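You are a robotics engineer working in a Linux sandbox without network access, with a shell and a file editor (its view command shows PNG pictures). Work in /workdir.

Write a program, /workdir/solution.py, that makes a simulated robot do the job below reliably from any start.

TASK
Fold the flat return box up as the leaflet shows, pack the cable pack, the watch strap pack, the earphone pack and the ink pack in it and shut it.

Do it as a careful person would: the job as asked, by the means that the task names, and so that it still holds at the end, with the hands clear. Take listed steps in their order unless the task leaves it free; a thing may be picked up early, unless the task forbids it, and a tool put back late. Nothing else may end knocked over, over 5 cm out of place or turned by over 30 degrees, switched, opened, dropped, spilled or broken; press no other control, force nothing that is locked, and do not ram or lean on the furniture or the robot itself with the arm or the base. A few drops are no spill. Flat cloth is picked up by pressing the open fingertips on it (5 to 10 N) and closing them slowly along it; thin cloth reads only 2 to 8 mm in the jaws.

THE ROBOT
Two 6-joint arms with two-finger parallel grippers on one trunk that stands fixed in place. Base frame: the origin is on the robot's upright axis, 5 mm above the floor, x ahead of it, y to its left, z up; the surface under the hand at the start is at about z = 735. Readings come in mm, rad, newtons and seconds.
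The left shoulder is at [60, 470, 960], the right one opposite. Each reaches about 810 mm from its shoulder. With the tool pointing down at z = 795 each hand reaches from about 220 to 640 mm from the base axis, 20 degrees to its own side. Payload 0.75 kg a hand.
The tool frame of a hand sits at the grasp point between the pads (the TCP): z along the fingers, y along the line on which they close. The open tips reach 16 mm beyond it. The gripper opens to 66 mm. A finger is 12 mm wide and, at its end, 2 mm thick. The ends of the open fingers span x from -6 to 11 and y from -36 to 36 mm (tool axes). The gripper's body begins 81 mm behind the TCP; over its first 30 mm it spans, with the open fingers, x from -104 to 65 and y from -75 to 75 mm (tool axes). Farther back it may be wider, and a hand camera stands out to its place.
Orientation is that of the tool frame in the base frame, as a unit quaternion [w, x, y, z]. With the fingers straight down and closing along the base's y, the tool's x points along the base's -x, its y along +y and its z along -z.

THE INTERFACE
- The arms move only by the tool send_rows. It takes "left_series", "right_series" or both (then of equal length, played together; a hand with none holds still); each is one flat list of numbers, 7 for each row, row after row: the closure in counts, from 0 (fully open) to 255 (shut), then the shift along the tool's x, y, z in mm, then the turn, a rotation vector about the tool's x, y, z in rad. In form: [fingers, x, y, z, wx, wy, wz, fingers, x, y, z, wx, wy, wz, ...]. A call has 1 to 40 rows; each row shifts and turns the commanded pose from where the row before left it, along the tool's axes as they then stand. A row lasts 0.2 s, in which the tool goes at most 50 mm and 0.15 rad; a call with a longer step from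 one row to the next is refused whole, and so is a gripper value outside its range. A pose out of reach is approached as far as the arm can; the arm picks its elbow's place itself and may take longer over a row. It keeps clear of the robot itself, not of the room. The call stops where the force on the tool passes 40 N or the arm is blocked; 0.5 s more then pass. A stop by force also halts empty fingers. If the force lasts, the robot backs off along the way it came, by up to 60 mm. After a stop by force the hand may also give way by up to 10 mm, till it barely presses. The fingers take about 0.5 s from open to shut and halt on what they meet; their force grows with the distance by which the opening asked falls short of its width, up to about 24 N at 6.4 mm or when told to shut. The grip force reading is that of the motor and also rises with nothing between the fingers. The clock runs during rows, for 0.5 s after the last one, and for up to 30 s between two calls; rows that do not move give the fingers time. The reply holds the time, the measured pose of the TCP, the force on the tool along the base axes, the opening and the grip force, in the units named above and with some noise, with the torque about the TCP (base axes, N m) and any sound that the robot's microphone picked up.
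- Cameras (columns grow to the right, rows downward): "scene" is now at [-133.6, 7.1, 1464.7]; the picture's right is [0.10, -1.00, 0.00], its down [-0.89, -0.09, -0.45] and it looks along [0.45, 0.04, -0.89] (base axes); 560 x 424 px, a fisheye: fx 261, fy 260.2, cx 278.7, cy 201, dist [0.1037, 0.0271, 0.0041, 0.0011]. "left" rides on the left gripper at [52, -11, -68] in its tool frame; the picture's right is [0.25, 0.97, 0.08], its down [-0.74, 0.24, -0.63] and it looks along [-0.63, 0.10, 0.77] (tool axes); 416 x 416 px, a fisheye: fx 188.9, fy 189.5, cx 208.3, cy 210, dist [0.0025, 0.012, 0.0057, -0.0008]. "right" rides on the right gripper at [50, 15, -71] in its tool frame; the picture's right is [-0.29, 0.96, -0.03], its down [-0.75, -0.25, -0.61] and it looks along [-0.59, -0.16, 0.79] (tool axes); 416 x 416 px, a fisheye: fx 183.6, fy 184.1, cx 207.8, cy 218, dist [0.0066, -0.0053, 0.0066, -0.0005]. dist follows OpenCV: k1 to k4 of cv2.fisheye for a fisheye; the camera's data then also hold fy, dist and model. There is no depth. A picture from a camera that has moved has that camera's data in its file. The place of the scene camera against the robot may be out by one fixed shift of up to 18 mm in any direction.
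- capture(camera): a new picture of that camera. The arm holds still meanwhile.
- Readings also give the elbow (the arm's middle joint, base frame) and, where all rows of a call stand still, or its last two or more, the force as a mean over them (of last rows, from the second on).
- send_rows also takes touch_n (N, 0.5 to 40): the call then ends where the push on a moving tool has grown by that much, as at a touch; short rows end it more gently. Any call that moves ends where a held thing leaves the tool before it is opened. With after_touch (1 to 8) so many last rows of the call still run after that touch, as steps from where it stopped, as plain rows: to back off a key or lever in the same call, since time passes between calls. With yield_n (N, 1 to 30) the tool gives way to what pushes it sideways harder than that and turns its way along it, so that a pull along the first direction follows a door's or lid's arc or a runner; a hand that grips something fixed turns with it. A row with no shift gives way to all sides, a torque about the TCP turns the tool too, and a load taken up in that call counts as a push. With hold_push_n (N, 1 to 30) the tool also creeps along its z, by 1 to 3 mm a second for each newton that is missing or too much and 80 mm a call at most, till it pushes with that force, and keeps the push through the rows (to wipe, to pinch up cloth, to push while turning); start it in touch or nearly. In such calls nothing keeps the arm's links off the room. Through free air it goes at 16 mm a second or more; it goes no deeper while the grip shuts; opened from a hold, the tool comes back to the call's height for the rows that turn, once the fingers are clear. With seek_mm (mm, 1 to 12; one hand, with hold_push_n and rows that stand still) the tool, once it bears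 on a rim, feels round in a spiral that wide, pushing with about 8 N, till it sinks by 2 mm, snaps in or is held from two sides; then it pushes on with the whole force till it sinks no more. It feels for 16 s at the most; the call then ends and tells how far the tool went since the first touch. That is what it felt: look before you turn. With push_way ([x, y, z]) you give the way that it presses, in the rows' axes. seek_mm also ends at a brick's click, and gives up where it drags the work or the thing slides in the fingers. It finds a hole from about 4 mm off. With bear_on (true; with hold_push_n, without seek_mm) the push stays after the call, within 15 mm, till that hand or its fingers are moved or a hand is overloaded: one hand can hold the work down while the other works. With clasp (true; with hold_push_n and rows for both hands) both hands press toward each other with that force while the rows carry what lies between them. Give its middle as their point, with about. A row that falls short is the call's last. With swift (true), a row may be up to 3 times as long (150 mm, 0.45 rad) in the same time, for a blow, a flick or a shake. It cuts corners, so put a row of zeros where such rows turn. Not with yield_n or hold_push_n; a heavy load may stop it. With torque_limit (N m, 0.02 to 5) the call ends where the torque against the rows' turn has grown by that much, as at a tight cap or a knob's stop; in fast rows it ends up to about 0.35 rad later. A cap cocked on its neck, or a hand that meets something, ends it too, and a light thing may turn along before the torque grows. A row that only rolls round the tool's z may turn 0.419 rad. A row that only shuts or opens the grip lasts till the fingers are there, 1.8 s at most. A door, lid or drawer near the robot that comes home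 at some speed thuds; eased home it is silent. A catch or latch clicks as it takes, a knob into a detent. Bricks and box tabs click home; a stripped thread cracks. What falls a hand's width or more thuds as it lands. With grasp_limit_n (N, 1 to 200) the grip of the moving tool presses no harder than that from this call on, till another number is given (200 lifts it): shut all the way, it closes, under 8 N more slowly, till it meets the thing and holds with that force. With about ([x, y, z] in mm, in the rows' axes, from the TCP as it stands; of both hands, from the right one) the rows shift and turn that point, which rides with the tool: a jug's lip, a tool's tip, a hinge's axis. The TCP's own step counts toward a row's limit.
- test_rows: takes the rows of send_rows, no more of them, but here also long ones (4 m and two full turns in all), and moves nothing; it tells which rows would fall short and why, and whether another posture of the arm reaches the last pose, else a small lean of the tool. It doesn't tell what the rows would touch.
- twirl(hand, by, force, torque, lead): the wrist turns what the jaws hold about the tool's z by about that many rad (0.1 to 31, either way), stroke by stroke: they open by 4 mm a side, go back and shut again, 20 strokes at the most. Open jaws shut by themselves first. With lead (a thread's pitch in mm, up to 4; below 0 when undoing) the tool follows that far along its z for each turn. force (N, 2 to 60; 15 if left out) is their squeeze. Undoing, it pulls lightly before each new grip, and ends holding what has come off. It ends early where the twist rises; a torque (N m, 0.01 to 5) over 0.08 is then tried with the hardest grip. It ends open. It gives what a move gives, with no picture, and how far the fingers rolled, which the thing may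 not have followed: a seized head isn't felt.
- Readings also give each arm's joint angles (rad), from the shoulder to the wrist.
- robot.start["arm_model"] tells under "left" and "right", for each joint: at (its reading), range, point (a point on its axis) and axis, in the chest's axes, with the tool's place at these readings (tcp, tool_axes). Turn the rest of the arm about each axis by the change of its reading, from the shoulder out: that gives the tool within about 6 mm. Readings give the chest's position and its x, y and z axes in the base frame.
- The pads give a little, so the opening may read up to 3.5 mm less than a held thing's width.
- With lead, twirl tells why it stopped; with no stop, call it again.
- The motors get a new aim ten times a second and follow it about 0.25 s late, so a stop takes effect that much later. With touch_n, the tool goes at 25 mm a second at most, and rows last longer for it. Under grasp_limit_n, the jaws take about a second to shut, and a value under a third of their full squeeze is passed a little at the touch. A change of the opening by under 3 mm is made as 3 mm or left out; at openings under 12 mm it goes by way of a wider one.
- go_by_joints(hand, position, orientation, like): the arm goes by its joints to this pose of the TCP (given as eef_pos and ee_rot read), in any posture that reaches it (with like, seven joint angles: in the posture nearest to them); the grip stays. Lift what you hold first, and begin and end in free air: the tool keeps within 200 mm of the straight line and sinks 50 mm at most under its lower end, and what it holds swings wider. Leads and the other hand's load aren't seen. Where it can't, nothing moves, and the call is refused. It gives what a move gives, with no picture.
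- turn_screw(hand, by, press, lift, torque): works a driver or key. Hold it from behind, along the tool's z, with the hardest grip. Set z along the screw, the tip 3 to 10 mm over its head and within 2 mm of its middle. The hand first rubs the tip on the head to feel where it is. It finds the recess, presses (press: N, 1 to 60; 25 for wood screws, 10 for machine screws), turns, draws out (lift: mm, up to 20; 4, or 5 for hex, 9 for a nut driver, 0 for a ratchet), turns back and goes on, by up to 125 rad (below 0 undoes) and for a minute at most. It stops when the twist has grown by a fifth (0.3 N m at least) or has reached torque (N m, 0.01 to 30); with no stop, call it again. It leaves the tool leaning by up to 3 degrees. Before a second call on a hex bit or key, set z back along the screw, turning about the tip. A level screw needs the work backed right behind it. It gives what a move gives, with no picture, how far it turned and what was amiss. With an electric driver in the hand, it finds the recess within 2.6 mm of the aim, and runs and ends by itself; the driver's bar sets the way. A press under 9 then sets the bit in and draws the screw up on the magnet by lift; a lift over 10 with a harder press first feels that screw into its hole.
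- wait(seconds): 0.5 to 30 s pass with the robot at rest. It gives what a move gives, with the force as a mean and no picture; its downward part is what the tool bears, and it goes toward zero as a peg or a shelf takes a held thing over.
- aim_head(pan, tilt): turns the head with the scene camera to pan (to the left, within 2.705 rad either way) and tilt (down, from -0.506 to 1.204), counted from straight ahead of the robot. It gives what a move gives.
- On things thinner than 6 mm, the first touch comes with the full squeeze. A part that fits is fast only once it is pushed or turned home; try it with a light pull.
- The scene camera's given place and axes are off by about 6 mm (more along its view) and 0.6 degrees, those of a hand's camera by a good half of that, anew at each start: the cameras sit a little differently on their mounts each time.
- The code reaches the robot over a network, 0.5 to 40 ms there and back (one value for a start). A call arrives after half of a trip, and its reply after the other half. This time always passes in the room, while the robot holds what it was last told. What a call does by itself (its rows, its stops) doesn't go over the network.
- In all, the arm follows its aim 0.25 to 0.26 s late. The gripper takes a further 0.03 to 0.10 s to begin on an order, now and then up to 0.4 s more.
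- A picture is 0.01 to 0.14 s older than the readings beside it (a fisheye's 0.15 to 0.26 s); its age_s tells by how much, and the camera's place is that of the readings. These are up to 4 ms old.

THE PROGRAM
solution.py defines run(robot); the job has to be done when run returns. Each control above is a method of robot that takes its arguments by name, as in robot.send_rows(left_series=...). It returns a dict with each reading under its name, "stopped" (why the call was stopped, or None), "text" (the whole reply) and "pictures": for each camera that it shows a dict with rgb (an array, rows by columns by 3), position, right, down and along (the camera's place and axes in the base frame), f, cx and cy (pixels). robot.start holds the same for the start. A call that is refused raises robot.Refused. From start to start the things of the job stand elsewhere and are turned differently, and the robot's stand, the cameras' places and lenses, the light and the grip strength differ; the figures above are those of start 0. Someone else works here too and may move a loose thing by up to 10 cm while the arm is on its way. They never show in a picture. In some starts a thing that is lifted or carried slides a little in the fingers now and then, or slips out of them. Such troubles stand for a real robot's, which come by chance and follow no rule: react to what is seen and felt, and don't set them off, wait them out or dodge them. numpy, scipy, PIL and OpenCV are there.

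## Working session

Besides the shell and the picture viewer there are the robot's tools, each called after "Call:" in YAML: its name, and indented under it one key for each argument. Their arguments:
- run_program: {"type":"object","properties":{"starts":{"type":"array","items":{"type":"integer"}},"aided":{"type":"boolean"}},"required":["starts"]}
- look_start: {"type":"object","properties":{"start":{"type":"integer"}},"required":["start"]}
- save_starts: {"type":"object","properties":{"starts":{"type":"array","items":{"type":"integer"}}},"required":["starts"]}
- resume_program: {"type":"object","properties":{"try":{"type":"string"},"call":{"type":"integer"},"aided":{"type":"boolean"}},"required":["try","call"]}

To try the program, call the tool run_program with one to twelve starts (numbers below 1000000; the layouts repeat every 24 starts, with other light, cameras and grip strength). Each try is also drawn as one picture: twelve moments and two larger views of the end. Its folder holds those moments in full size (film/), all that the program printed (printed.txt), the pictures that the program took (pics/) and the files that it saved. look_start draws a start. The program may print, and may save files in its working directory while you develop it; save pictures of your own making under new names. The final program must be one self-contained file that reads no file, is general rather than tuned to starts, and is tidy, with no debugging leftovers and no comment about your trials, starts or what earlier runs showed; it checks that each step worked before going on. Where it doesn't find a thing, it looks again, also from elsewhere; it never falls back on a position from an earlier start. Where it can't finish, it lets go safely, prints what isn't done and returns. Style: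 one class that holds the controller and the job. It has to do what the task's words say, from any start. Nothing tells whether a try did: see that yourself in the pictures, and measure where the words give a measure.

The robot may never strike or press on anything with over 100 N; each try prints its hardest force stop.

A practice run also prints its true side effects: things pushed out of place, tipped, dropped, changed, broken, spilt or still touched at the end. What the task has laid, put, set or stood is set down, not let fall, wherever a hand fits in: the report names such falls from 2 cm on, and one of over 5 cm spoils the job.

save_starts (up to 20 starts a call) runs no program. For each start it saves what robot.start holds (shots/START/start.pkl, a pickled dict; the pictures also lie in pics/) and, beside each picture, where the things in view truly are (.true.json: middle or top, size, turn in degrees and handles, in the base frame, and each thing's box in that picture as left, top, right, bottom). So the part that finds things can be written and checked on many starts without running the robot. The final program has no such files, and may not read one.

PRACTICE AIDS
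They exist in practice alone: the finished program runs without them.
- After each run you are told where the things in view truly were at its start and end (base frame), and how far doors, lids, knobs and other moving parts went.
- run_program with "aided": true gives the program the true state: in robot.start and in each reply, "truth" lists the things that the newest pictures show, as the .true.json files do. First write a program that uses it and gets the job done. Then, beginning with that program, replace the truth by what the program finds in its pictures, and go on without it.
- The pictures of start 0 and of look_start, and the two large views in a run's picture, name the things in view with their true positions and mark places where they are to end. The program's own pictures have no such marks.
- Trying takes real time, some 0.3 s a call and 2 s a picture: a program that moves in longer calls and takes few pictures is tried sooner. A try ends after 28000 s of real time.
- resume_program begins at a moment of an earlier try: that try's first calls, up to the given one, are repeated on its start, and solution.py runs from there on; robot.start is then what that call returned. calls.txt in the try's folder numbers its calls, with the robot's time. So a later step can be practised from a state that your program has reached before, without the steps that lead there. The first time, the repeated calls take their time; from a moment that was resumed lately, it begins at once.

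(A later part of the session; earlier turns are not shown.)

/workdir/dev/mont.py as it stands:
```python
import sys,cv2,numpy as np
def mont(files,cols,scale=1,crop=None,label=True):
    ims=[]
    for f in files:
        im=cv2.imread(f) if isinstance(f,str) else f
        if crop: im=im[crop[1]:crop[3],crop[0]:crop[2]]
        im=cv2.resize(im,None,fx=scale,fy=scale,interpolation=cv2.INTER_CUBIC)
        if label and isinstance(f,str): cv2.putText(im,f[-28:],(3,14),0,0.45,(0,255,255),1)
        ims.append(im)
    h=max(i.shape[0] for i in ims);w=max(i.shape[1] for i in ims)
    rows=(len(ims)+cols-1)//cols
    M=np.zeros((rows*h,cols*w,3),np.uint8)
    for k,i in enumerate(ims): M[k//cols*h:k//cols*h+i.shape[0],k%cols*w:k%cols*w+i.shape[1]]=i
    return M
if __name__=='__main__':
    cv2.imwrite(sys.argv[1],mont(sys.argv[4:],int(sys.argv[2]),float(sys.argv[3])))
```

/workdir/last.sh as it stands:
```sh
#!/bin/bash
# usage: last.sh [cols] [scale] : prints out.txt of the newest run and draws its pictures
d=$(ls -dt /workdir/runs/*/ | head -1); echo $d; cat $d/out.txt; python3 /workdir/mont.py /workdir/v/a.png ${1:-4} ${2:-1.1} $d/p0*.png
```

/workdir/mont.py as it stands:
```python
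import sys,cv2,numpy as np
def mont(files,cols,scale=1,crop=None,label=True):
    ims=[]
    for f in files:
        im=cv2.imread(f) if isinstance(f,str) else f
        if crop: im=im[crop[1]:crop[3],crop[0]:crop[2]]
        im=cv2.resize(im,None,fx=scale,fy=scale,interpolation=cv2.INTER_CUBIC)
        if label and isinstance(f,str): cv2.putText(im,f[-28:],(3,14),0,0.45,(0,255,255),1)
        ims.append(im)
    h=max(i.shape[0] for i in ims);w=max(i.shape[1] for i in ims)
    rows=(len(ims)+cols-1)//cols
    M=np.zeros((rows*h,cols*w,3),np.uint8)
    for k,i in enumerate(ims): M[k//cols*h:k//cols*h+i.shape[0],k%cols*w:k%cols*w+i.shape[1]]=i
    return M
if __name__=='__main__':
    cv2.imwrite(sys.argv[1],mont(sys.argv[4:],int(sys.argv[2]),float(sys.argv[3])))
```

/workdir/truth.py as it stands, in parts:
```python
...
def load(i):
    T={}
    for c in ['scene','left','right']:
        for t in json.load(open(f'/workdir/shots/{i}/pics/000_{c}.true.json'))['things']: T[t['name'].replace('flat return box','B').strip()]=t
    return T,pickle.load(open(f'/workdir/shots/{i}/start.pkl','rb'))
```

Call:
resume_program:
  try: "011_start4"
  call: 117
  aided: true

```text
start 4: the program ran to its end; ended at 263 s after 25 calls; force stops 0; side effects: flat box is still touched; picture: runs/012_start4/film.png
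truly, at the start (base frame, mm): flat return box middle [315.0, -120.0, 736.0], turned -89.0 degrees; cable pack middle [302.0, 94.0, 747.0], turned -144.0 degrees; flat return box inside top [317.0, -120.0, 737.0], turned -89.0 degrees; watch strap pack middle [304.0, 173.0, 747.0], turned -143.0 degrees; earphone pack middle [401.0, 96.0, 748.0], turned 105.0 degrees; ink pack middle [413.0, 186.0, 748.0], turned 105.0 degrees; flat return box back wall middle [407.0, -119.0, 736.0], turned to -0.0 degrees (shut 90.0, open 0.0); flat return box right side middle [317.0, -229.0, 736.0], turned to 0.0 degrees (shut 90.0, open 0.0); flat return box front wall middle [223.0, -121.0, 736.0], turned to -0.0 degrees (shut 90.0, open 0.0); flat return box left side middle [314.0, -11.0, 736.0], turned to 0.0 degrees (shut 90.0, open 0.0); flat return box wall top middle [198.0, -122.0, 736.0], turned to -0.0 degrees (shut 90.0, open 0.0); flat return box right back ear middle [408.0, -227.0, 736.0], turned to 0.0 degrees (shut 90.0, open 0.0); flat return box right front ear middle [223.0, -230.0, 736.0], turned to -0.0 degrees (shut 90.0, open 0.0); flat return box left back ear middle [405.0, -10.0, 736.0], turned to 0.0 degrees (shut 90.0, open 0.0); flat return box inner wall middle [172.0, -122.0, 736.0], turned to 0.0 degrees (shut 90.0, open 0.0); flat return box left front ear middle [219.0, -12.0, 736.0], turned to -0.0 degrees (shut 90.0, open 0.0)
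truly, at the end (base frame, mm): flat return box middle [328.0, -112.0, 736.0], turned -87.0 degrees; cable pack middle [302.0, 94.0, 747.0], turned -144.0 degrees; flat return box inside top [329.0, -112.0, 737.0], turned -87.0 degrees; watch strap pack middle [304.0, 173.0, 747.0], turned -143.0 degrees; earphone pack middle [401.0, 96.0, 748.0], turned 105.0 degrees; ink pack middle [413.0, 186.0, 748.0], turned 105.0 degrees; flat return box right back ear middle [395.0, -185.0, 768.0], turned to 96.6 degrees (shut 90.0, open 0.0); flat return box back wall middle [419.0, -107.0, 736.0], turned to 0.0 degrees (shut 90.0, open 0.0); flat return box left side middle [321.0, -3.0, 736.0], turned to 0.3 degrees (shut 90.0, open 0.0); flat return box front wall middle [236.0, -118.0, 736.0], turned to 0.1 degrees (shut 90.0, open 0.0); flat return box right lid wing middle [514.0, -200.0, 736.0], turned to 0.0 degrees (shut 90.0, open 0.0); flat return box right side middle [333.0, -210.0, 755.0], turned to 59.5 degrees (shut 90.0, open 0.0); flat return box lid middle [505.0, -102.0, 736.0], turned to -0.0 degrees (shut 90.0, open 0.0); flat return box wall top middle [210.0, -119.0, 736.0], turned to -0.0 degrees (shut 90.0, open 0.0); flat return box left back ear middle [412.0, 2.0, 736.0], turned to 0.0 degrees (shut 90.0, open 0.0); flat return box left front ear middle [227.0, -9.0, 736.0], turned to 0.0 degrees (shut 90.0, open 0.0)
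truly, parts that move: flat return box back wall turns from 90 (shut) to 0 (open) degrees: -0 at the start, -0 to 0.1 on the way, 0 at the end; flat return box right side turns from 90 (shut) to 0 (open) degrees: 0 at the start, 0 to 143.2 on the way, 59.5 at the end; flat return box front wall turns from 90 (shut) to 0 (open) degrees: -0 at the start, -0 to 0.1 on the way, 0.1 at the end; flat return box left side turns from 90 (shut) to 0 (open) degrees: 0 at the start, 0 to 0.3 on the way, 0.3 at the end; flat return box wall top turns from 90 (shut) to 0 (open) degrees: -0 at the start, -0 to -0 on the way, -0 at the end; flat return box right back ear turns from 90 (shut) to 0 (open) degrees: 0 at the start, -17.5 to 172 on the way, 96.6 at the end; flat return box right front ear turns from 90 (shut) to 0 (open) degrees: -0 at the start, -17.5 to -0 on the way, -4.5 at the end; flat return box left back ear turns from 90 (shut) to 0 (open) degrees: 0 at the start, 0 to 0 on the way, 0 at the end
```

```bash
cd /workdir; ./last.sh 4 0.8 | cut -c1-220
```

```text
/workdir/runs/012_start4/
118 arc50 err [-2.2  0.3  1.1] F [-2.5, -0.9, 1.4] gap 66.1 box [328.0, -112.0, 736.0] -87.0 0 rbe=-6 rfe=-6 rs=76
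119 arc130 err [ 0.3 -3.1  1.4] F [-2.2, -3.7, 2.8] gap 66.1 box [328.0, -112.0, 736.0] -87.0 0 rbe=-6 rfe=-6 rs=126
120 arc50 err [-3.4  2.4  1.6] F [1.3, 0.1, 1.3] gap 66.1 box [328.0, -112.0, 736.0] -87.0 0 rbe=-6 rfe=-6 rs=76
121 arc130 err [-0.2 -1.9  0. ] F [-3.2, -4.5, 2.8] gap 66.1 box [328.0, -112.0, 736.0] -87.0 0 rbe=-6 rfe=-6 rs=129
122 arc50 err [-2.4  1.5 -0.6] F [0.9, 1.1, 1.3] gap 66.1 box [328.0, -112.0, 736.0] -87.0 0 rbe=-6 rfe=-6 rs=76
123 arc130 err [ 0.1 -2.1  0.7] F [-1.6, -3.4, 2.1] gap 66.1 box [328.0, -112.0, 736.0] -87.0 0 rbe=-6 rfe=-6 rs=128
124 arc50 err [-3.8  3.3 -0.9] F [0.5, 0.5, 1.9] gap 66.1 box [328.0, -112.0, 736.0] -87.0 0 rbe=-6 rfe=-6 rs=76
125 arc130 err [ 0.3 -3.2  0.3] F [-2.4, -4.1, 2.4] gap 66.1 box [328.0, -112.0, 736.0] -87.0 0 rbe=-6 rfe=-6 rs=127
126 w err [ 0.3 -3.1  0.2] F [-2.8, -3.7, 2.3] gap 66.1 box [328.0, -112.0, 736.0] -87.0 0 rbe=-6 rfe=-6 rs=127
127 w err [ 0.3 -3.1  0.2] F [-3.0, -4.1, 2.3] gap 66.1 box [328.0, -112.0, 736.0] -87.0 0 rbe=-6 rfe=-6 rs=127
128 arc50 err [-2.6  1.7 -0.7] F [0.9, 0.5, 1.8] gap 66.1 box [328.0, -112.0, 736.0] -87.0 0 rbe=-6 rfe=-6 rs=76
130 ear100 err [ 3.8 -2.1  1.5] F [4.8, 1.9, -1.6] gap 0.0 box [328.0, -112.0, 736.0] -87.0 0 rbe=124 rs=93
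131 ear20 err [-2.7  1.1 -0.3] F [-3.1, -1.5, 1.1] gap 0.0 box [328.0, -112.0, 736.0] -87.0 0 rbe=62 rs=76
132 ear140 err [0.5 1.  2. ] F [4.6, 2.6, -1.4] gap 0.0 box [328.0, -112.0, 736.0] -87.0 0 rbe=150 rfe=-4 rs=75
133 ear40 err [-1.7  0.  -0.3] F [-4.4, -2.5, 0.8] gap 0.0 box [328.0, -112.0, 736.0] -87.0 0 rbe=77 rs=72
134 ear150 err [-0.4  1.9  0.6] F [3.5, 3.2, -1.9] gap 0.0 box [328.0, -112.0, 736.0] -87.0 0 rbe=155 rfe=-4 rs=70
135 ear160 err [-2.1  1.7  1.1] F [3.8, 2.6, -2.2] gap 0.0 box [328.0, -112.0, 736.0] -87.0 0 rbe=160 rfe=-4 rs=66
136 ear170 err [-1.9  3.1  0.5] F [3.6, 2.8, -1.9] gap 0.0 box [328.0, -112.0, 736.0] -87.0 0 rbe=163 rfe=-4 rs=63
137 ear180 err [-1.5  2.8  0.3] F [3.7, 2.0, -1.5] gap 0.0 box [328.0, -112.0, 736.0] -87.0 0 rbe=169 rfe=-4 rs=61
139 ear190 err [-2.   2.8  0.6] F [2.3, 3.1, -2.0] gap 0.0 box [328.0, -112.0, 736.0] -87.0 0 rbe=172 rfe=-4 rs=54
140 ear40 err [-1.8 -0.5  0.2] F [-4.3, -2.0, 1.1] gap 0.0 box [328.0, -112.0, 736.0] -87.0 0 rbe=97 rs=60
MARK 142
```

```bash
cd /workdir; ls; ls dev runs | head -60; cat dev/kin.py; cat dev/rb.py; cat last.sh
```

```text
cal.pkl
cal4.pkl
dev
geo.py
last.sh
mont.py
mosaic.npy
pics
runs
shots
solution.py
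start0
t1.py
t2.py
t3.py
t4.py
t5.py
t6.py
t7.py
truth.py
v
dev:
__pycache__
flatfit.py
geo.py
kin.py
mont.py
plot.py
rb.py
rb0.py

runs:
003_start0
004_start4
004_start9
005_start4
006_start4
007_start4
008_start4
009_start4
010_start4
011_start4
012_start4
import numpy as np
from scipy.spatial.transform import Rotation as Rot
np.set_printoptions(precision=2,suppress=True,linewidth=200)
USED=[0,1,3,4,5,6]
DOWN=np.diag([-1.,1,-1])
def V(*a): return np.array(a,float)
def unit(v): v=np.asarray(v,float); return v/np.linalg.norm(v)
def quatR(q): return Rot.from_quat([q[1],q[2],q[3],q[0]]).as_matrix()
def rotv(w):
    a=float(np.sqrt(w[0]**2+w[1]**2+w[2]**2))
    if a<1e-12: return np.eye(3)
    x,y,z=w[0]/a,w[1]/a,w[2]/a; K=np.array([[0,-z,y],[z,0,-x],[-y,x,0]])
    return np.eye(3)+np.sin(a)*K+(1-np.cos(a))*K@K
def logR(R): return Rot.from_matrix(R).as_rotvec()
def Rx(a): return rotv([np.radians(a),0,0])
def Ry(a): return rotv([0,np.radians(a),0])
def Rz(a): return rotv([0,0,np.radians(a)])
class Arm:
    def __init__(s,start,h):
        m=start['arm_model'][h]; c=np.array(start['chest position']); A=np.array(start['chest axes']).T
        s.q0=np.array(m['at'])[USED]; s.range=np.array(m['range'])[USED]
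        s.pt=np.array(m['point'])[USED]@A.T+c; s.ax=np.array([unit(a) for a in np.array(m['axis'])[USED]@A.T])
        s.p0=A@m['tcp']+c; u,_,v=np.linalg.svd(A@np.array(m['tool_axes']).T); s.R0=u@v
    def chain(s,q):
        R=np.eye(3);t=np.zeros(3);P=[];A=[]
        for i in range(6):
            P.append(R@s.pt[i]+t);A.append(R@s.ax[i])
            Ri=rotv(s.ax[i]*(q[i]-s.q0[i])); t=t+R@(s.pt[i]-Ri@s.pt[i]); R=R@Ri
        return R@s.p0+t,R@s.R0,np.array(P),np.array(A)
    def fk(s,q): return s.chain(q)[:2]
    def jac(s,q):
        p,R,P,A=s.chain(q); return p,R,np.r_[np.cross(A,p-P).T,A.T]
    def ik(s,p,R,q):
        q=np.array(q,float); W=V(1,1,1,200,200,200)
        for _ in range(60):
            pp,RR,J=s.jac(q); e=np.r_[p-pp,logR(R@RR.T)]*W
            if np.linalg.norm(e)<0.01: break
            J=J*W[:,None]; d=np.linalg.solve(J.T@J+4*np.eye(6),J.T@e); d*=min(1,0.4/np.abs(d).max())
            q=np.clip(q+d,s.range[:,0],s.range[:,1])
        return q,np.linalg.norm(e)
def grav(a,q):
    p,R,Pt,A=a.chain(q)
    ms=[(1,0.8,Pt[1]*.3+Pt[2]*.7),(2,0.32,Pt[2]*.6+Pt[4]*.4),(3,0.41,Pt[2]*.15+Pt[4]*.85),(4,0.12,Pt[4]*.6+Pt[5]*.4),(5,0.6,p+R@V(-5,0,-100))]
    return np.array([sum(m*9.81e-3*(A[j,1]*(c-Pt[j])[0]-A[j,0]*(c-Pt[j])[1]) for k,m,c in ms if k>=j) for j in range(6)])
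from kin import *
import pickle,time
H=('left','right')
def true_pose(a,q,c):
    p,R=a.fk(q+c[:6]); B=rotv([c[9],c[10],0]); return B@(p-a.pt[1])+a.pt[1]+c[6:9],B@R
class C:
    def __init__(s,robot,cal=None,state=None):
        s.r=robot; s.last=robot.start; s.log=[]; s.out=open('out.txt','w'); s.n=0
        if state:
            S=pickle.load(open(f'/workdir/runs/{state[0]}/state_{state[1]}.pkl','rb')); s.__dict__.update(S); return
        s.arm={h:Arm(robot.start,h) for h in H}; s.cal=cal or {h:np.zeros(17) for h in H}
        s.cmd={h:s.read(h) for h in H}; s.g={'left':0,'right':0}
        s.lead={h:np.zeros((2,6)) for h in H}
        s.qd={h:s.q(h) for h in H}; s.dir={h:np.zeros(6) for h in H}; s.goal={h:s.pose(h) for h in H}
    def mark(s):
        pickle.dump({k:v for k,v in s.__dict__.items() if k not in('r','last','log','out')},open(f'state_{s.n}.pkl','wb')); s.say('MARK',s.n)
    def say(s,*a): print(*a,file=s.out,flush=True)
    def call(s,name,**k):
        r=getattr(s.r,name)(**k); s.n+=1
        if 'time_s' in r: s.last=r
        elif 'truth' in r: s.last=dict(s.last,truth=r['truth'])
        return r
    def read(s,h): return np.array(s.last[h+'_eef_pos']),quatR(s.last[h+'_ee_rot'])
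    def q(s,h):
        q=np.array(s.last[h+'_joint angles'])[USED]; p,R=s.read(h); pp,RR,J=s.arm[h].jac(q); W=V(10,10,10,1000,1000,1000)
        J=J*W[:,None]; return q+np.linalg.solve(J.T@J+np.eye(6)*1500**2,J.T@(np.r_[p-pp,logR(R@RR.T)]*W))
    def pose(s,h): return true_pose(s.arm[h],s.q(h),s.cal[h])
    def ik(s,h,p,R,q):
        a=s.arm[h];c=s.cal[h];B=rotv([c[9],c[10],0]); q,e=a.ik(B.T@(p-a.pt[1]-c[6:9])+a.pt[1],B.T@R,q+c[:6]); return q-c[:6],e
    def rows(s,h,path):
        out=[]
        for p,R,g in path:
            q,e=s.ik(h,p,R,s.qd[h])
            if e>1: s.say('unreachable',h,p,round(e,1),q)
            s.dir[h]=np.clip(s.dir[h]+(q-s.qd[h])/0.001,-1,1); s.qd[h]=q; s.goal[h]=(p,R); s.g[h]=g
            u=(s.dir[h]+1)/2; G=grav(s.arm[h],q); s.qc=q+(s.lead[h][0]-V(2.5,2.8*G[1],9.5,5,3,3.5)/1000)*(1-u)+(s.lead[h][1]+V(2.5,9.5,9.5,5,3,3.5)/1000)*u
            pc,Rc=s.arm[h].fk(s.qc); p0,R0=s.cmd[h]; out.append([g,*(R0.T@(pc-p0)),*logR(R0.T@Rc)]); s.cmd[h]=(pc,Rc)
        return out
    def play(s,paths,**k):
        n=max(len(p) for p in paths.values()); rows={h:s.rows(h,p+[p[-1]]*(n-len(p))) for h,p in paths.items()}
        for i in range(0,n,40):
            s.call('send_rows',**{h+'_series':[float(x) for r in R[i:i+40] for x in r] for h,R in rows.items()},**k)
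            for l in s.last['text'].split('\n'):
                if not l.startswith(('left','right','time','chest','head','stops so far')): s.say('   >>',l)
            if s.last['stopped']:
                for h in paths: s.cmd[h]=s.read(h); s.qd[h]=s.q(h); s.goal[h]=s.pose(h)
                break
        s.log.append(('move',s.n,dict(s.goal),dict(s.cmd),{h:s.pose(h) for h in H},s.last))
    def line(s,a,b,step=30,turn=0.11):
        (p0,R0,g0),(p,R,g)=a,b; w=logR(R0.T@R)
        n=int(max(1,np.ceil(np.linalg.norm(p-p0)/step),np.ceil(np.linalg.norm(w)/turn)))
        return [(p0+(p-p0)*i/n,R0@rotv(w*i/n),g0+(g-g0)*i/n) for i in range(1,n+1)]
    def path(s,h,pts,step=30,turn=0.11):
        a=(*s.goal[h],s.g[h]);P=[]
        for b in pts: b=(V(*b[0]),b[1],b[2] if len(b)>2 and b[2] is not None else a[2]); P+=s.line(a,b,step,turn); a=b
        return P
    def move(s,h,p,R,g=None,step=30,wait=0,**k):
        P=s.path(h,[(p,R,g)],step); s.play({h:P+[P[-1]]*wait},**k)
    def err(s,h): return s.pose(h)[0]-s.goal[h][0]
    def settle(s,h,tol=0.7,n=4):
        for i in range(n):

            if np.linalg.norm(s.err(h))<tol: break
            e=s.qd[h]-s.q(h)
            for j in range(6):
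                if abs(s.dir[h][j])>.9: k=int(s.dir[h][j]>0); s.lead[h][k,j]+=e[j]*.8; s.lead[h][1-k,j]+=e[j]*.5
                if abs(e[j])>.001: s.dir[h][j]=np.sign(e[j])
            s.move(h,*s.goal[h])
    def touch(s,h,step=1.,f=3,n=12):
        p,R=s.goal[h]; e0=s.err(h)[2]
        for i in range(n):
            p=p-V(0,0,step); s.move(h,p,R); s.tell('   touch z=%.1f'%s.pose(h)[0][2],h)
            if s.err(h)[2]-e0>f or s.last[h+'_contact_force'][2]>6: break
    def pic(s,c):
        r=s.call('capture',camera=c); s.log.append(('pic',s.n,c,r['pictures'][c],s.last))
        import cv2; cv2.imwrite(f'p{s.n:04d}_{c}.png',r['pictures'][c]['rgb'][:,:,::-1]); return r['pictures'][c]
    def save(s): pickle.dump(s.log,open('log.pkl','wb'))
    def truth(s): return {t['name'].replace('flat return box','').strip():t for t in s.last.get('truth',[])}
    def box(s):
        T=s.truth(); b=T['']; a=b['yaw']
        if 'right side' in T and 'left side' in T: d=V(*T['right side']['pivot'])-T['left side']['pivot']; a=np.degrees(np.arctan2(d[1],d[0]))
        return V(*b['centre'])-V(0,0,1.5),Rz(a)
    def tell(s,tag,h):
        T=s.truth(); b=T.get('',{})
        s.say(s.n,tag,'err',s.err(h).round(1),'F',s.last[h+'_contact_force'],'gap',s.last[h+'_finger_gap'],'box',b.get('centre'),b.get('yaw'),b.get('tilt'),' '.join(''.join(w[0] for w in k.split())+'=%.0f'%t['now'] for k,t in sorted(T.items()) if abs(t.get('now',0))>.5))
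def tool(z,y):
    z=unit(z); y=unit(V(*y)-z*(z@V(*y))); return np.c_[np.cross(y,z),y,z]
#!/bin/bash
# usage: last.sh [cols] [scale] : prints out.txt of the newest run and draws its pictures
d=$(ls -dt /workdir/runs/*/ | head -1); echo $d; cat $d/out.txt; python3 /workdir/mont.py /workdir/v/a.png ${1:-4} ${2:-1.1} $d/p0*.png
```

```bash
cd /workdir; cat dev/geo.py dev/flatfit.py; cat solution.py; cat truth.py; ls start0 start0/pics shots/4 shots/4/pics
```

```text
import numpy as np, cv2, json
from scipy.spatial.transform import Rotation as Rot
def loadpic(f):
    d=json.load(open(f[:-4]+'.json')); d={k:(np.array(v) if isinstance(v,list) else v) for k,v in d.items()}
    d['rgb']=cv2.imread(f)[:,:,::-1].copy(); return d
def camR(p):
    R=np.c_[p['right'],p['down'],p['along']]; u,_,v=np.linalg.svd(R); return u@v
def projc(p,X):
    r=np.hypot(X[...,0],X[...,1])+1e-9; t=np.arctan2(r,X[...,2]); k=p['dist']; t2=t*t
    d=t*(1+t2*(k[0]+t2*(k[1]+t2*(k[2]+t2*k[3]))))/r
    return np.stack([p['cx']+p['f']*d*X[...,0],p['cy']+p['fy']*d*X[...,1]],-1)
from kin import *; from geo import *
from scipy.ndimage import map_coordinates
HALF=[(0,-165),(32,-165),(34,-167.5),(62,-167.5),(64,-165),(81.5,-165),(84,-121),(84,-116),(88,-116),(90,-116),(90,-123.5),(120,-123.5),(129.5,-108),(129.5,-67),(131.5,-66),(131.5,66),(130.5,67),(130.5,100),(120,119),(90,119),(90,116),(82,120),(92,125),(102,135),(112,150),(118.5,163),(118.5,224),(83,237),(82,243),(75,244),(65,281),(0,281)]
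def samples(half,step=5):
    P=[];N=[];I=[]
    for sg in(1,-1):
        for k,(a,b) in enumerate(zip(half[:-1],half[1:])):
            a=V(*a);b=V(*b);L=np.linalg.norm(b-a)
            if L<9: continue
            n=V(b[1]-a[1],a[0]-b[0])/L
            for t in np.linspace(2.5/L,1-2.5/L,max(2,int(L/step))): P.append(np.r_[(a+t*(b-a))*V(sg,1),0]);N.append(np.r_[n*V(sg,1),0]);I.append((k,t))
    return np.array(P),np.array(N),np.array(I)
def feat(p):
    im=cv2.GaussianBlur(p['rgb'].astype(np.float32),(0,0),0.7)
    return np.log((im[...,0]+4)/(im[...,1]+4)),im.max(2)
def fit(p,R,t,P,N,ranges=(25,14,8,4,3,3)):
    F,L=feat(p); R0,t0=R,t
    for rg in ranges:
        X=P.copy(); X[:,2]=np.where(((t-P)*N).sum(1)>0,0,3)
        uv=projc(p,(X-t)@R); T=projc(p,(X+np.cross([0,0,1],N)-t)@R)-uv; n=np.c_[T[:,1],-T[:,0]]; n/=np.linalg.norm(n,axis=1)[:,None]
        sc=((projc(p,(X+N-t)@R)-uv)*n).sum(1); n*=np.sign(sc)[:,None]
        s=np.arange(-rg-2.5,rg+2.6,.5); g=uv[:,None]+s[None,:,None]*n[:,None]
        f=map_coordinates(F,[g[...,1],g[...,0]],order=1); l=map_coordinates(L,[g[...,1],g[...,0]],order=1)
        a,b=f[:,:-10],f[:,10:]; ok=(a>0.05)&(b<-0.15)&(l[:,:-10]>40)&(l[:,10:]>35)
        d=(f[:,3:-7]-f[:,7:-3])*ok; k=d.argmax(1); i=np.arange(len(k)); good=d[i,k]>0.1
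        w=np.array([f[i,k+j] for j in range(11)]).T; w=np.clip(w[:,:-1]-w[:,1:],0,9)**2+1e-9; off=s[k]+(w*(np.arange(10)*.5+.25)).sum(1)/w.sum(1)
        if good.sum()<20: return None
        J=np.array([((projc(p,(X-t-e[:3])@(rotv(e[3:]/200)@R))-uv)*n).sum(1)/.1 for e in np.eye(6)*.1]).T[good]; o=off[good]
        x=np.zeros(6); pr=np.r_[t-t0,logR(R@R0.T)*200]
        for it in range(12):
            r=o-J@x; w=1/(1+(r/(0.4+rg*.7**it*.4))**2); Hs=J.T@(J*w[:,None])+np.eye(6)/15**2; x=np.linalg.solve(Hs,J.T@(w*o)-pr/15**2)
        t=t+x[:3]; R=rotv(x[3:]/200)@R
    return dict(R=R,t=t,good=good,r=o-J@x,sc=np.abs(sc[good]),H=Hs,uv=uv,w=w)
import sys; sys.path.insert(0,'/workdir/dev')
from rb import *
def run(robot):
    c=C(robot,state=('011_start4',117))
    o,B=c.box(); W=lambda *p:o+B@V(*p)
    f=lambda p,R:p-R@V(0,-33,16)
    RT=lambda t:B@tool([-np.sin(np.radians(t)),0,-np.cos(np.radians(t))],[-1,0,0])
    def go(x,z,t,step=6,tell=True):
        c.move('right',f(W(x,0,z),RT(t)),RT(t),0,step=step)
        if tell: c.tell(f'{x},{z},{t}','right')
    def arc(angs,r=35):
        c.play({'right':c.path('right',[(f(W(86.5+r*np.cos(np.radians(a)),0,1.5+r*np.sin(np.radians(a))),RT(30)),RT(30)) for a in angs],6)}); c.tell(f'arc{angs[-1]}','right')
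    arc([50])
    for i in range(3): arc([70,90,110,130]); arc([110,90,70,50])
    arc([70,90,110,130])
    for i in range(2): c.call('wait',seconds=15);c.tell('w','right')
    arc([110,90,70,50])
    R=RT(15); tip=lambda p:p-R[:,2]*16
    c.move('right',tip(W(125,100,30)),R,255,step=10)
    def ear(angs,r=42):
        c.play({'right':c.path('right',[(tip(W(92-r*np.sin(np.radians(a)),65.6+r*np.cos(np.radians(a)),30)),R) for a in angs],6)}); c.tell(f'ear{angs[-1]}','right')
    ear([-20,0,20,40,60,80,100]); ear([80,60,40,20]); ear([40,60,80,100,120,140]);ear([120,100,80,60,40]); ear([60,80,100,120,140,150]); ear([160]); ear([170]); ear([180]); c.pic('right'); ear([190]); ear([160,140,120,100,80,60,40])
    c.pic('right'); c.pic('scene'); c.mark()
    c.save()
import json,pickle,numpy as np
def load(i):
    T={}
    for c in ['scene','left','right']:
        for t in json.load(open(f'/workdir/shots/{i}/pics/000_{c}.true.json'))['things']: T[t['name'].replace('flat return box','B').strip()]=t
    return T,pickle.load(open(f'/workdir/shots/{i}/start.pkl','rb'))
shots/4:
pics
start.pkl

shots/4/pics:
000_left.json
000_left.png
000_left.true.json
000_right.json
000_right.png
000_right.true.json
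000_scene.json
000_scene.png
000_scene.true.json

start0:
pics

start0/pics:
000_left.json
000_left.png
000_right.json
000_right.png
000_scene.json
000_scene.png
```

View /workdir/start0/pics/000_scene.png

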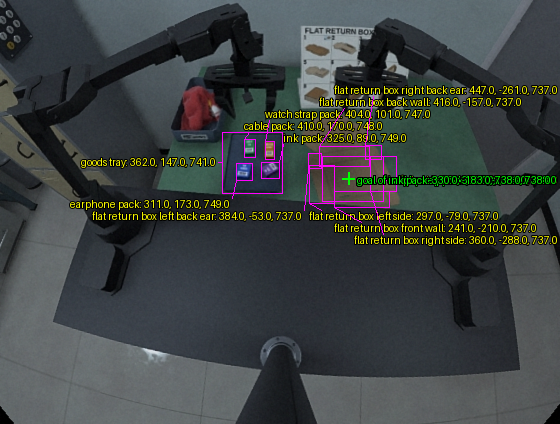

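```bash
cd /workdir; python3 -c "
from truth import *
T,s=load(4)
for k,t in T.items(): print(k,{a:b for a,b in t.items() if a not in('name','box')})
print(s['text'])
print(s['arm_model'])
"; ls v pics
```

```text
B {'centre': [315.0, -120.0, 736.0], 'size': [173.0, 138.0, 3.0], 'yaw': -89.0, 'tilt': 0, 'foot_top_z': [734.0, 737.0]}
cable pack {'centre': [302.0, 94.0, 747.0], 'size': [38.0, 69.0, 17.0], 'yaw': -144.0, 'tilt': 0, 'foot_top_z': [738.0, 755.0]}
B inside {'top': [317.0, -120.0, 737.0], 'size': [146.0, 101.0], 'yaw': -89.0}
watch strap pack {'centre': [304.0, 173.0, 747.0], 'size': [32.0, 70.0, 18.0], 'yaw': -143.0, 'tilt': 0, 'foot_top_z': [738.0, 756.0]}
earphone pack {'centre': [401.0, 96.0, 748.0], 'size': [45.0, 54.0, 20.0], 'yaw': 105.0, 'tilt': 0, 'foot_top_z': [738.0, 758.0]}
ink pack {'centre': [413.0, 186.0, 748.0], 'size': [39.0, 53.0, 19.0], 'yaw': 105.0, 'tilt': 0, 'foot_top_z': [738.0, 757.0]}
B back wall {'centre': [407.0, -119.0, 736.0], 'moves': 'turns', 'axis': [0.01, -1.0, 0.0], 'pivot': [384.0, -119.0, 736.0], 'now': -0.0, 'shut_open': [90.0, 0.0]}
B right side {'centre': [317.0, -229.0, 736.0], 'moves': 'turns', 'axis': [-1.0, -0.01, 0.0], 'pivot': [316.0, -206.0, 736.0], 'now': 0.0, 'shut_open': [90.0, 0.0]}
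B front wall {'centre': [223.0, -121.0, 736.0], 'moves': 'turns', 'axis': [-0.01, 1.0, 0.0], 'pivot': [246.0, -121.0, 736.0], 'now': -0.0, 'shut_open': [90.0, 0.0]}
B left side {'centre': [314.0, -11.0, 736.0], 'moves': 'turns', 'axis': [1.0, 0.01, 0.0], 'pivot': [314.0, -33.0, 736.0], 'now': 0.0, 'shut_open': [90.0, 0.0]}
B wall top {'centre': [198.0, -122.0, 736.0], 'moves': 'turns', 'axis': [-0.01, 1.0, 0.0], 'pivot': [201.0, -122.0, 736.0], 'now': -0.0, 'shut_open': [90.0, 0.0]}
B right back ear {'centre': [408.0, -227.0, 736.0], 'handles': [[427.0, -223.0, 736.0]], 'moves': 'turns', 'axis': [0.01, -1.0, 0.0], 'pivot': [383.0, -229.0, 736.0], 'now': 0.0, 'shut_open': [90.0, 0.0]}
B right front ear {'centre': [223.0, -230.0, 736.0], 'handles': [[200.0, -226.0, 736.0]], 'moves': 'turns', 'axis': [-0.01, 1.0, 0.0], 'pivot': [251.0, -231.0, 736.0], 'now': -0.0, 'shut_open': [90.0, 0.0]}
B left back ear {'centre': [405.0, -10.0, 736.0], 'handles': [[424.0, -18.0, 736.0]], 'moves': 'turns', 'axis': [0.01, -1.0, 0.0], 'pivot': [379.0, -9.0, 736.0], 'now': 0.0, 'shut_open': [90.0, 0.0]}
B inner wall {'centre': [172.0, -122.0, 736.0], 'handles': [[158.0, -122.0, 736.0]], 'moves': 'turns', 'axis': [-0.01, 1.0, 0.0], 'pivot': [194.0, -122.0, 736.0], 'now': 0.0, 'shut_open': [90.0, 0.0]}
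B left front ear {'centre': [219.0, -12.0, 736.0], 'handles': [[197.0, -22.0, 736.0]], 'moves': 'turns', 'axis': [-0.01, 1.0, 0.0], 'pivot': [248.0, -11.0, 736.0], 'now': -0.0, 'shut_open': [90.0, 0.0]}
time_s: 0.0
left_eef_pos: [359.2, 212.1, 1062.0]
left_ee_rot: [-0.007, 0.001, 1.0, 0.005]
left_contact_force: [-0.5, -0.9, 0.1]
left_wrist_torque: [-0.02, 0.0, -0.01]
left_finger_gap: 66.1
left_finger_force: 0.1
left_joint angles: [0.71, 0.133, 0.0, 1.396, 0.002, 1.63, 0.707]
left_elbow: [135.0, 406.1, 1249.0]
right_eef_pos: [324.5, -138.3, 1000.8]
right_ee_rot: [-0.005, -0.002, 1.0, -0.007]
right_contact_force: [0.1, 0.8, -0.1]
right_wrist_torque: [-0.03, 0.02, 0.02]
right_finger_gap: 66.1
right_finger_force: 0.0
right_joint angles: [0.899, 0.243, 0.0, 1.449, 0.0, 1.468, 0.894]
right_elbow: [141.0, -368.0, 1237.0]
chest position: [-0.0, 0.0, 960.2]
chest axes: [[1.0, 0.0, 0.0], [0.0, 1.0, 0.0], [0.0, 0.0, 1.0]]
head pan, tilt: [-0.421, 0.723]
{'left': {'at': [0.71052, 0.13299, 0.0, 1.39696, 0.00157, 1.63014, 0.70756], 'range': [[-3.05433, 3.05433], [-1.81514, 1.22173], [0.0, 0.0], [0.03491, 3.10669], [-3.05433, 3.05433], [-1.8326, 2.19911], [-3.05433, 3.05433]], 'point': [[60.0, 470.0, -48.1], [60.0, 470.0, 0.0], [60.0, 470.0, 0.0], [134.9, 405.6, 289.5], [286.4, 275.2, 297.6], [362.1, 210.1, 301.7], [360.5, 211.2, 197.0]], 'axis': [[0.0, 0.0, -1.0], [0.6522, 0.758, 0.0], [0.0, 0.0, 0.0], [0.6522, 0.758, 0.0], [-0.7574, 0.6517, -0.0409], [0.6522, 0.758, -0.0015], [0.0149, -0.0109, 0.9998]], 'slides': [False, False, False, False, False, False, False], 'tcp': [359.2, 212.2, 102.0], 'tool_axes': [[-0.9999, 0.0021, 0.0142], [0.0022, 0.9999, 0.0108], [-0.0141, 0.0109, -0.9998]]}, 'right': {'at': [0.89797, 0.24347, 0.0, 1.44862, 0.0, 1.46765, 0.89308], 'range': [[-3.05433, 3.05433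], [-1.81514, 1.22173], [0.0, 0.0], [0.03491, 3.10669], [-3.05433, 3.05433], [-1.8326, 2.19911], [-3.05433, 3.05433]], 'point': [[60.0, -470.0, -48.0], [60.0, -470.0, 0.0], [60.0, -470.0, 0.0], [141.1, -368.3, 276.8], [264.8, -213.0, 252.6], [326.7, -135.4, 240.5], [325.5, -136.8, 135.8]], 'axis': [[0.0, 0.0, 1.0], [-0.7821, 0.6232, 0.0], [0.0, 0.0, 0.0], [-0.7821, 0.6232, 0.0], [0.6186, 0.7763, -0.1209], [-0.7821, 0.6232, 0.0], [-0.0113, -0.0141, -0.9998]], 'slides': [False, False, False, False, False, False, False], 'tcp': [324.5, -138.2, 40.8], 'tool_axes': [[-0.9999, -0.004, 0.0106], [-0.0041, 0.9999, -0.0141], [-0.0105, -0.0141, -0.9998]]}}
pics:

v:
a.png
b.png
```

```bash
cd /workdir; ls runs/012_start4 runs/012_start4/film; cat runs/012_start4/out.txt | tail -22; cat mont.py
```

```text
runs/012_start4:
calls.txt
film
film.png
log.pkl
out.txt
p0138_right.png
p0141_right.png
p0142_scene.png
pics
printed.txt
solution.py
state_142.pkl

runs/012_start4/film:
00_104s.png
01_116s.png
02_122s.png
03_139s.png
04_148s.png
05_176s.png
06_176s.png
07_199s.png
08_214s.png
09_243s.png
10_257s.png
11_263s.png
118 arc50 err [-2.2  0.3  1.1] F [-2.5, -0.9, 1.4] gap 66.1 box [328.0, -112.0, 736.0] -87.0 0 rbe=-6 rfe=-6 rs=76
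119 arc130 err [ 0.3 -3.1  1.4] F [-2.2, -3.7, 2.8] gap 66.1 box [328.0, -112.0, 736.0] -87.0 0 rbe=-6 rfe=-6 rs=126
120 arc50 err [-3.4  2.4  1.6] F [1.3, 0.1, 1.3] gap 66.1 box [328.0, -112.0, 736.0] -87.0 0 rbe=-6 rfe=-6 rs=76
121 arc130 err [-0.2 -1.9  0. ] F [-3.2, -4.5, 2.8] gap 66.1 box [328.0, -112.0, 736.0] -87.0 0 rbe=-6 rfe=-6 rs=129
122 arc50 err [-2.4  1.5 -0.6] F [0.9, 1.1, 1.3] gap 66.1 box [328.0, -112.0, 736.0] -87.0 0 rbe=-6 rfe=-6 rs=76
123 arc130 err [ 0.1 -2.1  0.7] F [-1.6, -3.4, 2.1] gap 66.1 box [328.0, -112.0, 736.0] -87.0 0 rbe=-6 rfe=-6 rs=128
124 arc50 err [-3.8  3.3 -0.9] F [0.5, 0.5, 1.9] gap 66.1 box [328.0, -112.0, 736.0] -87.0 0 rbe=-6 rfe=-6 rs=76
125 arc130 err [ 0.3 -3.2  0.3] F [-2.4, -4.1, 2.4] gap 66.1 box [328.0, -112.0, 736.0] -87.0 0 rbe=-6 rfe=-6 rs=127
126 w err [ 0.3 -3.1  0.2] F [-2.8, -3.7, 2.3] gap 66.1 box [328.0, -112.0, 736.0] -87.0 0 rbe=-6 rfe=-6 rs=127
127 w err [ 0.3 -3.1  0.2] F [-3.0, -4.1, 2.3] gap 66.1 box [328.0, -112.0, 736.0] -87.0 0 rbe=-6 rfe=-6 rs=127
128 arc50 err [-2.6  1.7 -0.7] F [0.9, 0.5, 1.8] gap 66.1 box [328.0, -112.0, 736.0] -87.0 0 rbe=-6 rfe=-6 rs=76
130 ear100 err [ 3.8 -2.1  1.5] F [4.8, 1.9, -1.6] gap 0.0 box [328.0, -112.0, 736.0] -87.0 0 rbe=124 rs=93
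131 ear20 err [-2.7  1.1 -0.3] F [-3.1, -1.5, 1.1] gap 0.0 box [328.0, -112.0, 736.0] -87.0 0 rbe=62 rs=76
132 ear140 err [0.5 1.  2. ] F [4.6, 2.6, -1.4] gap 0.0 box [328.0, -112.0, 736.0] -87.0 0 rbe=150 rfe=-4 rs=75
133 ear40 err [-1.7  0.  -0.3] F [-4.4, -2.5, 0.8] gap 0.0 box [328.0, -112.0, 736.0] -87.0 0 rbe=77 rs=72
134 ear150 err [-0.4  1.9  0.6] F [3.5, 3.2, -1.9] gap 0.0 box [328.0, -112.0, 736.0] -87.0 0 rbe=155 rfe=-4 rs=70
135 ear160 err [-2.1  1.7  1.1] F [3.8, 2.6, -2.2] gap 0.0 box [328.0, -112.0, 736.0] -87.0 0 rbe=160 rfe=-4 rs=66
136 ear170 err [-1.9  3.1  0.5] F [3.6, 2.8, -1.9] gap 0.0 box [328.0, -112.0, 736.0] -87.0 0 rbe=163 rfe=-4 rs=63
137 ear180 err [-1.5  2.8  0.3] F [3.7, 2.0, -1.5] gap 0.0 box [328.0, -112.0, 736.0] -87.0 0 rbe=169 rfe=-4 rs=61
139 ear190 err [-2.   2.8  0.6] F [2.3, 3.1, -2.0] gap 0.0 box [328.0, -112.0, 736.0] -87.0 0 rbe=172 rfe=-4 rs=54
140 ear40 err [-1.8 -0.5  0.2] F [-4.3, -2.0, 1.1] gap 0.0 box [328.0, -112.0, 736.0] -87.0 0 rbe=97 rs=60
MARK 142
import sys,cv2,numpy as np
def mont(files,cols,scale=1,crop=None,label=True):
    ims=[]
    for f in files:
        im=cv2.imread(f) if isinstance(f,str) else f
        if crop: im=im[crop[1]:crop[3],crop[0]:crop[2]]
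        im=cv2.resize(im,None,fx=scale,fy=scale,interpolation=cv2.INTER_CUBIC)
        if label and isinstance(f,str): cv2.putText(im,f[-28:],(3,14),0,0.45,(0,255,255),1)
        ims.append(im)
    h=max(i.shape[0] for i in ims);w=max(i.shape[1] for i in ims)
    rows=(len(ims)+cols-1)//cols
    M=np.zeros((rows*h,cols*w,3),np.uint8)
    for k,i in enumerate(ims): M[k//cols*h:k//cols*h+i.shape[0],k%cols*w:k%cols*w+i.shape[1]]=i
    return M
if __name__=='__main__':
    cv2.imwrite(sys.argv[1],mont(sys.argv[4:],int(sys.argv[2]),float(sys.argv[3])))
```

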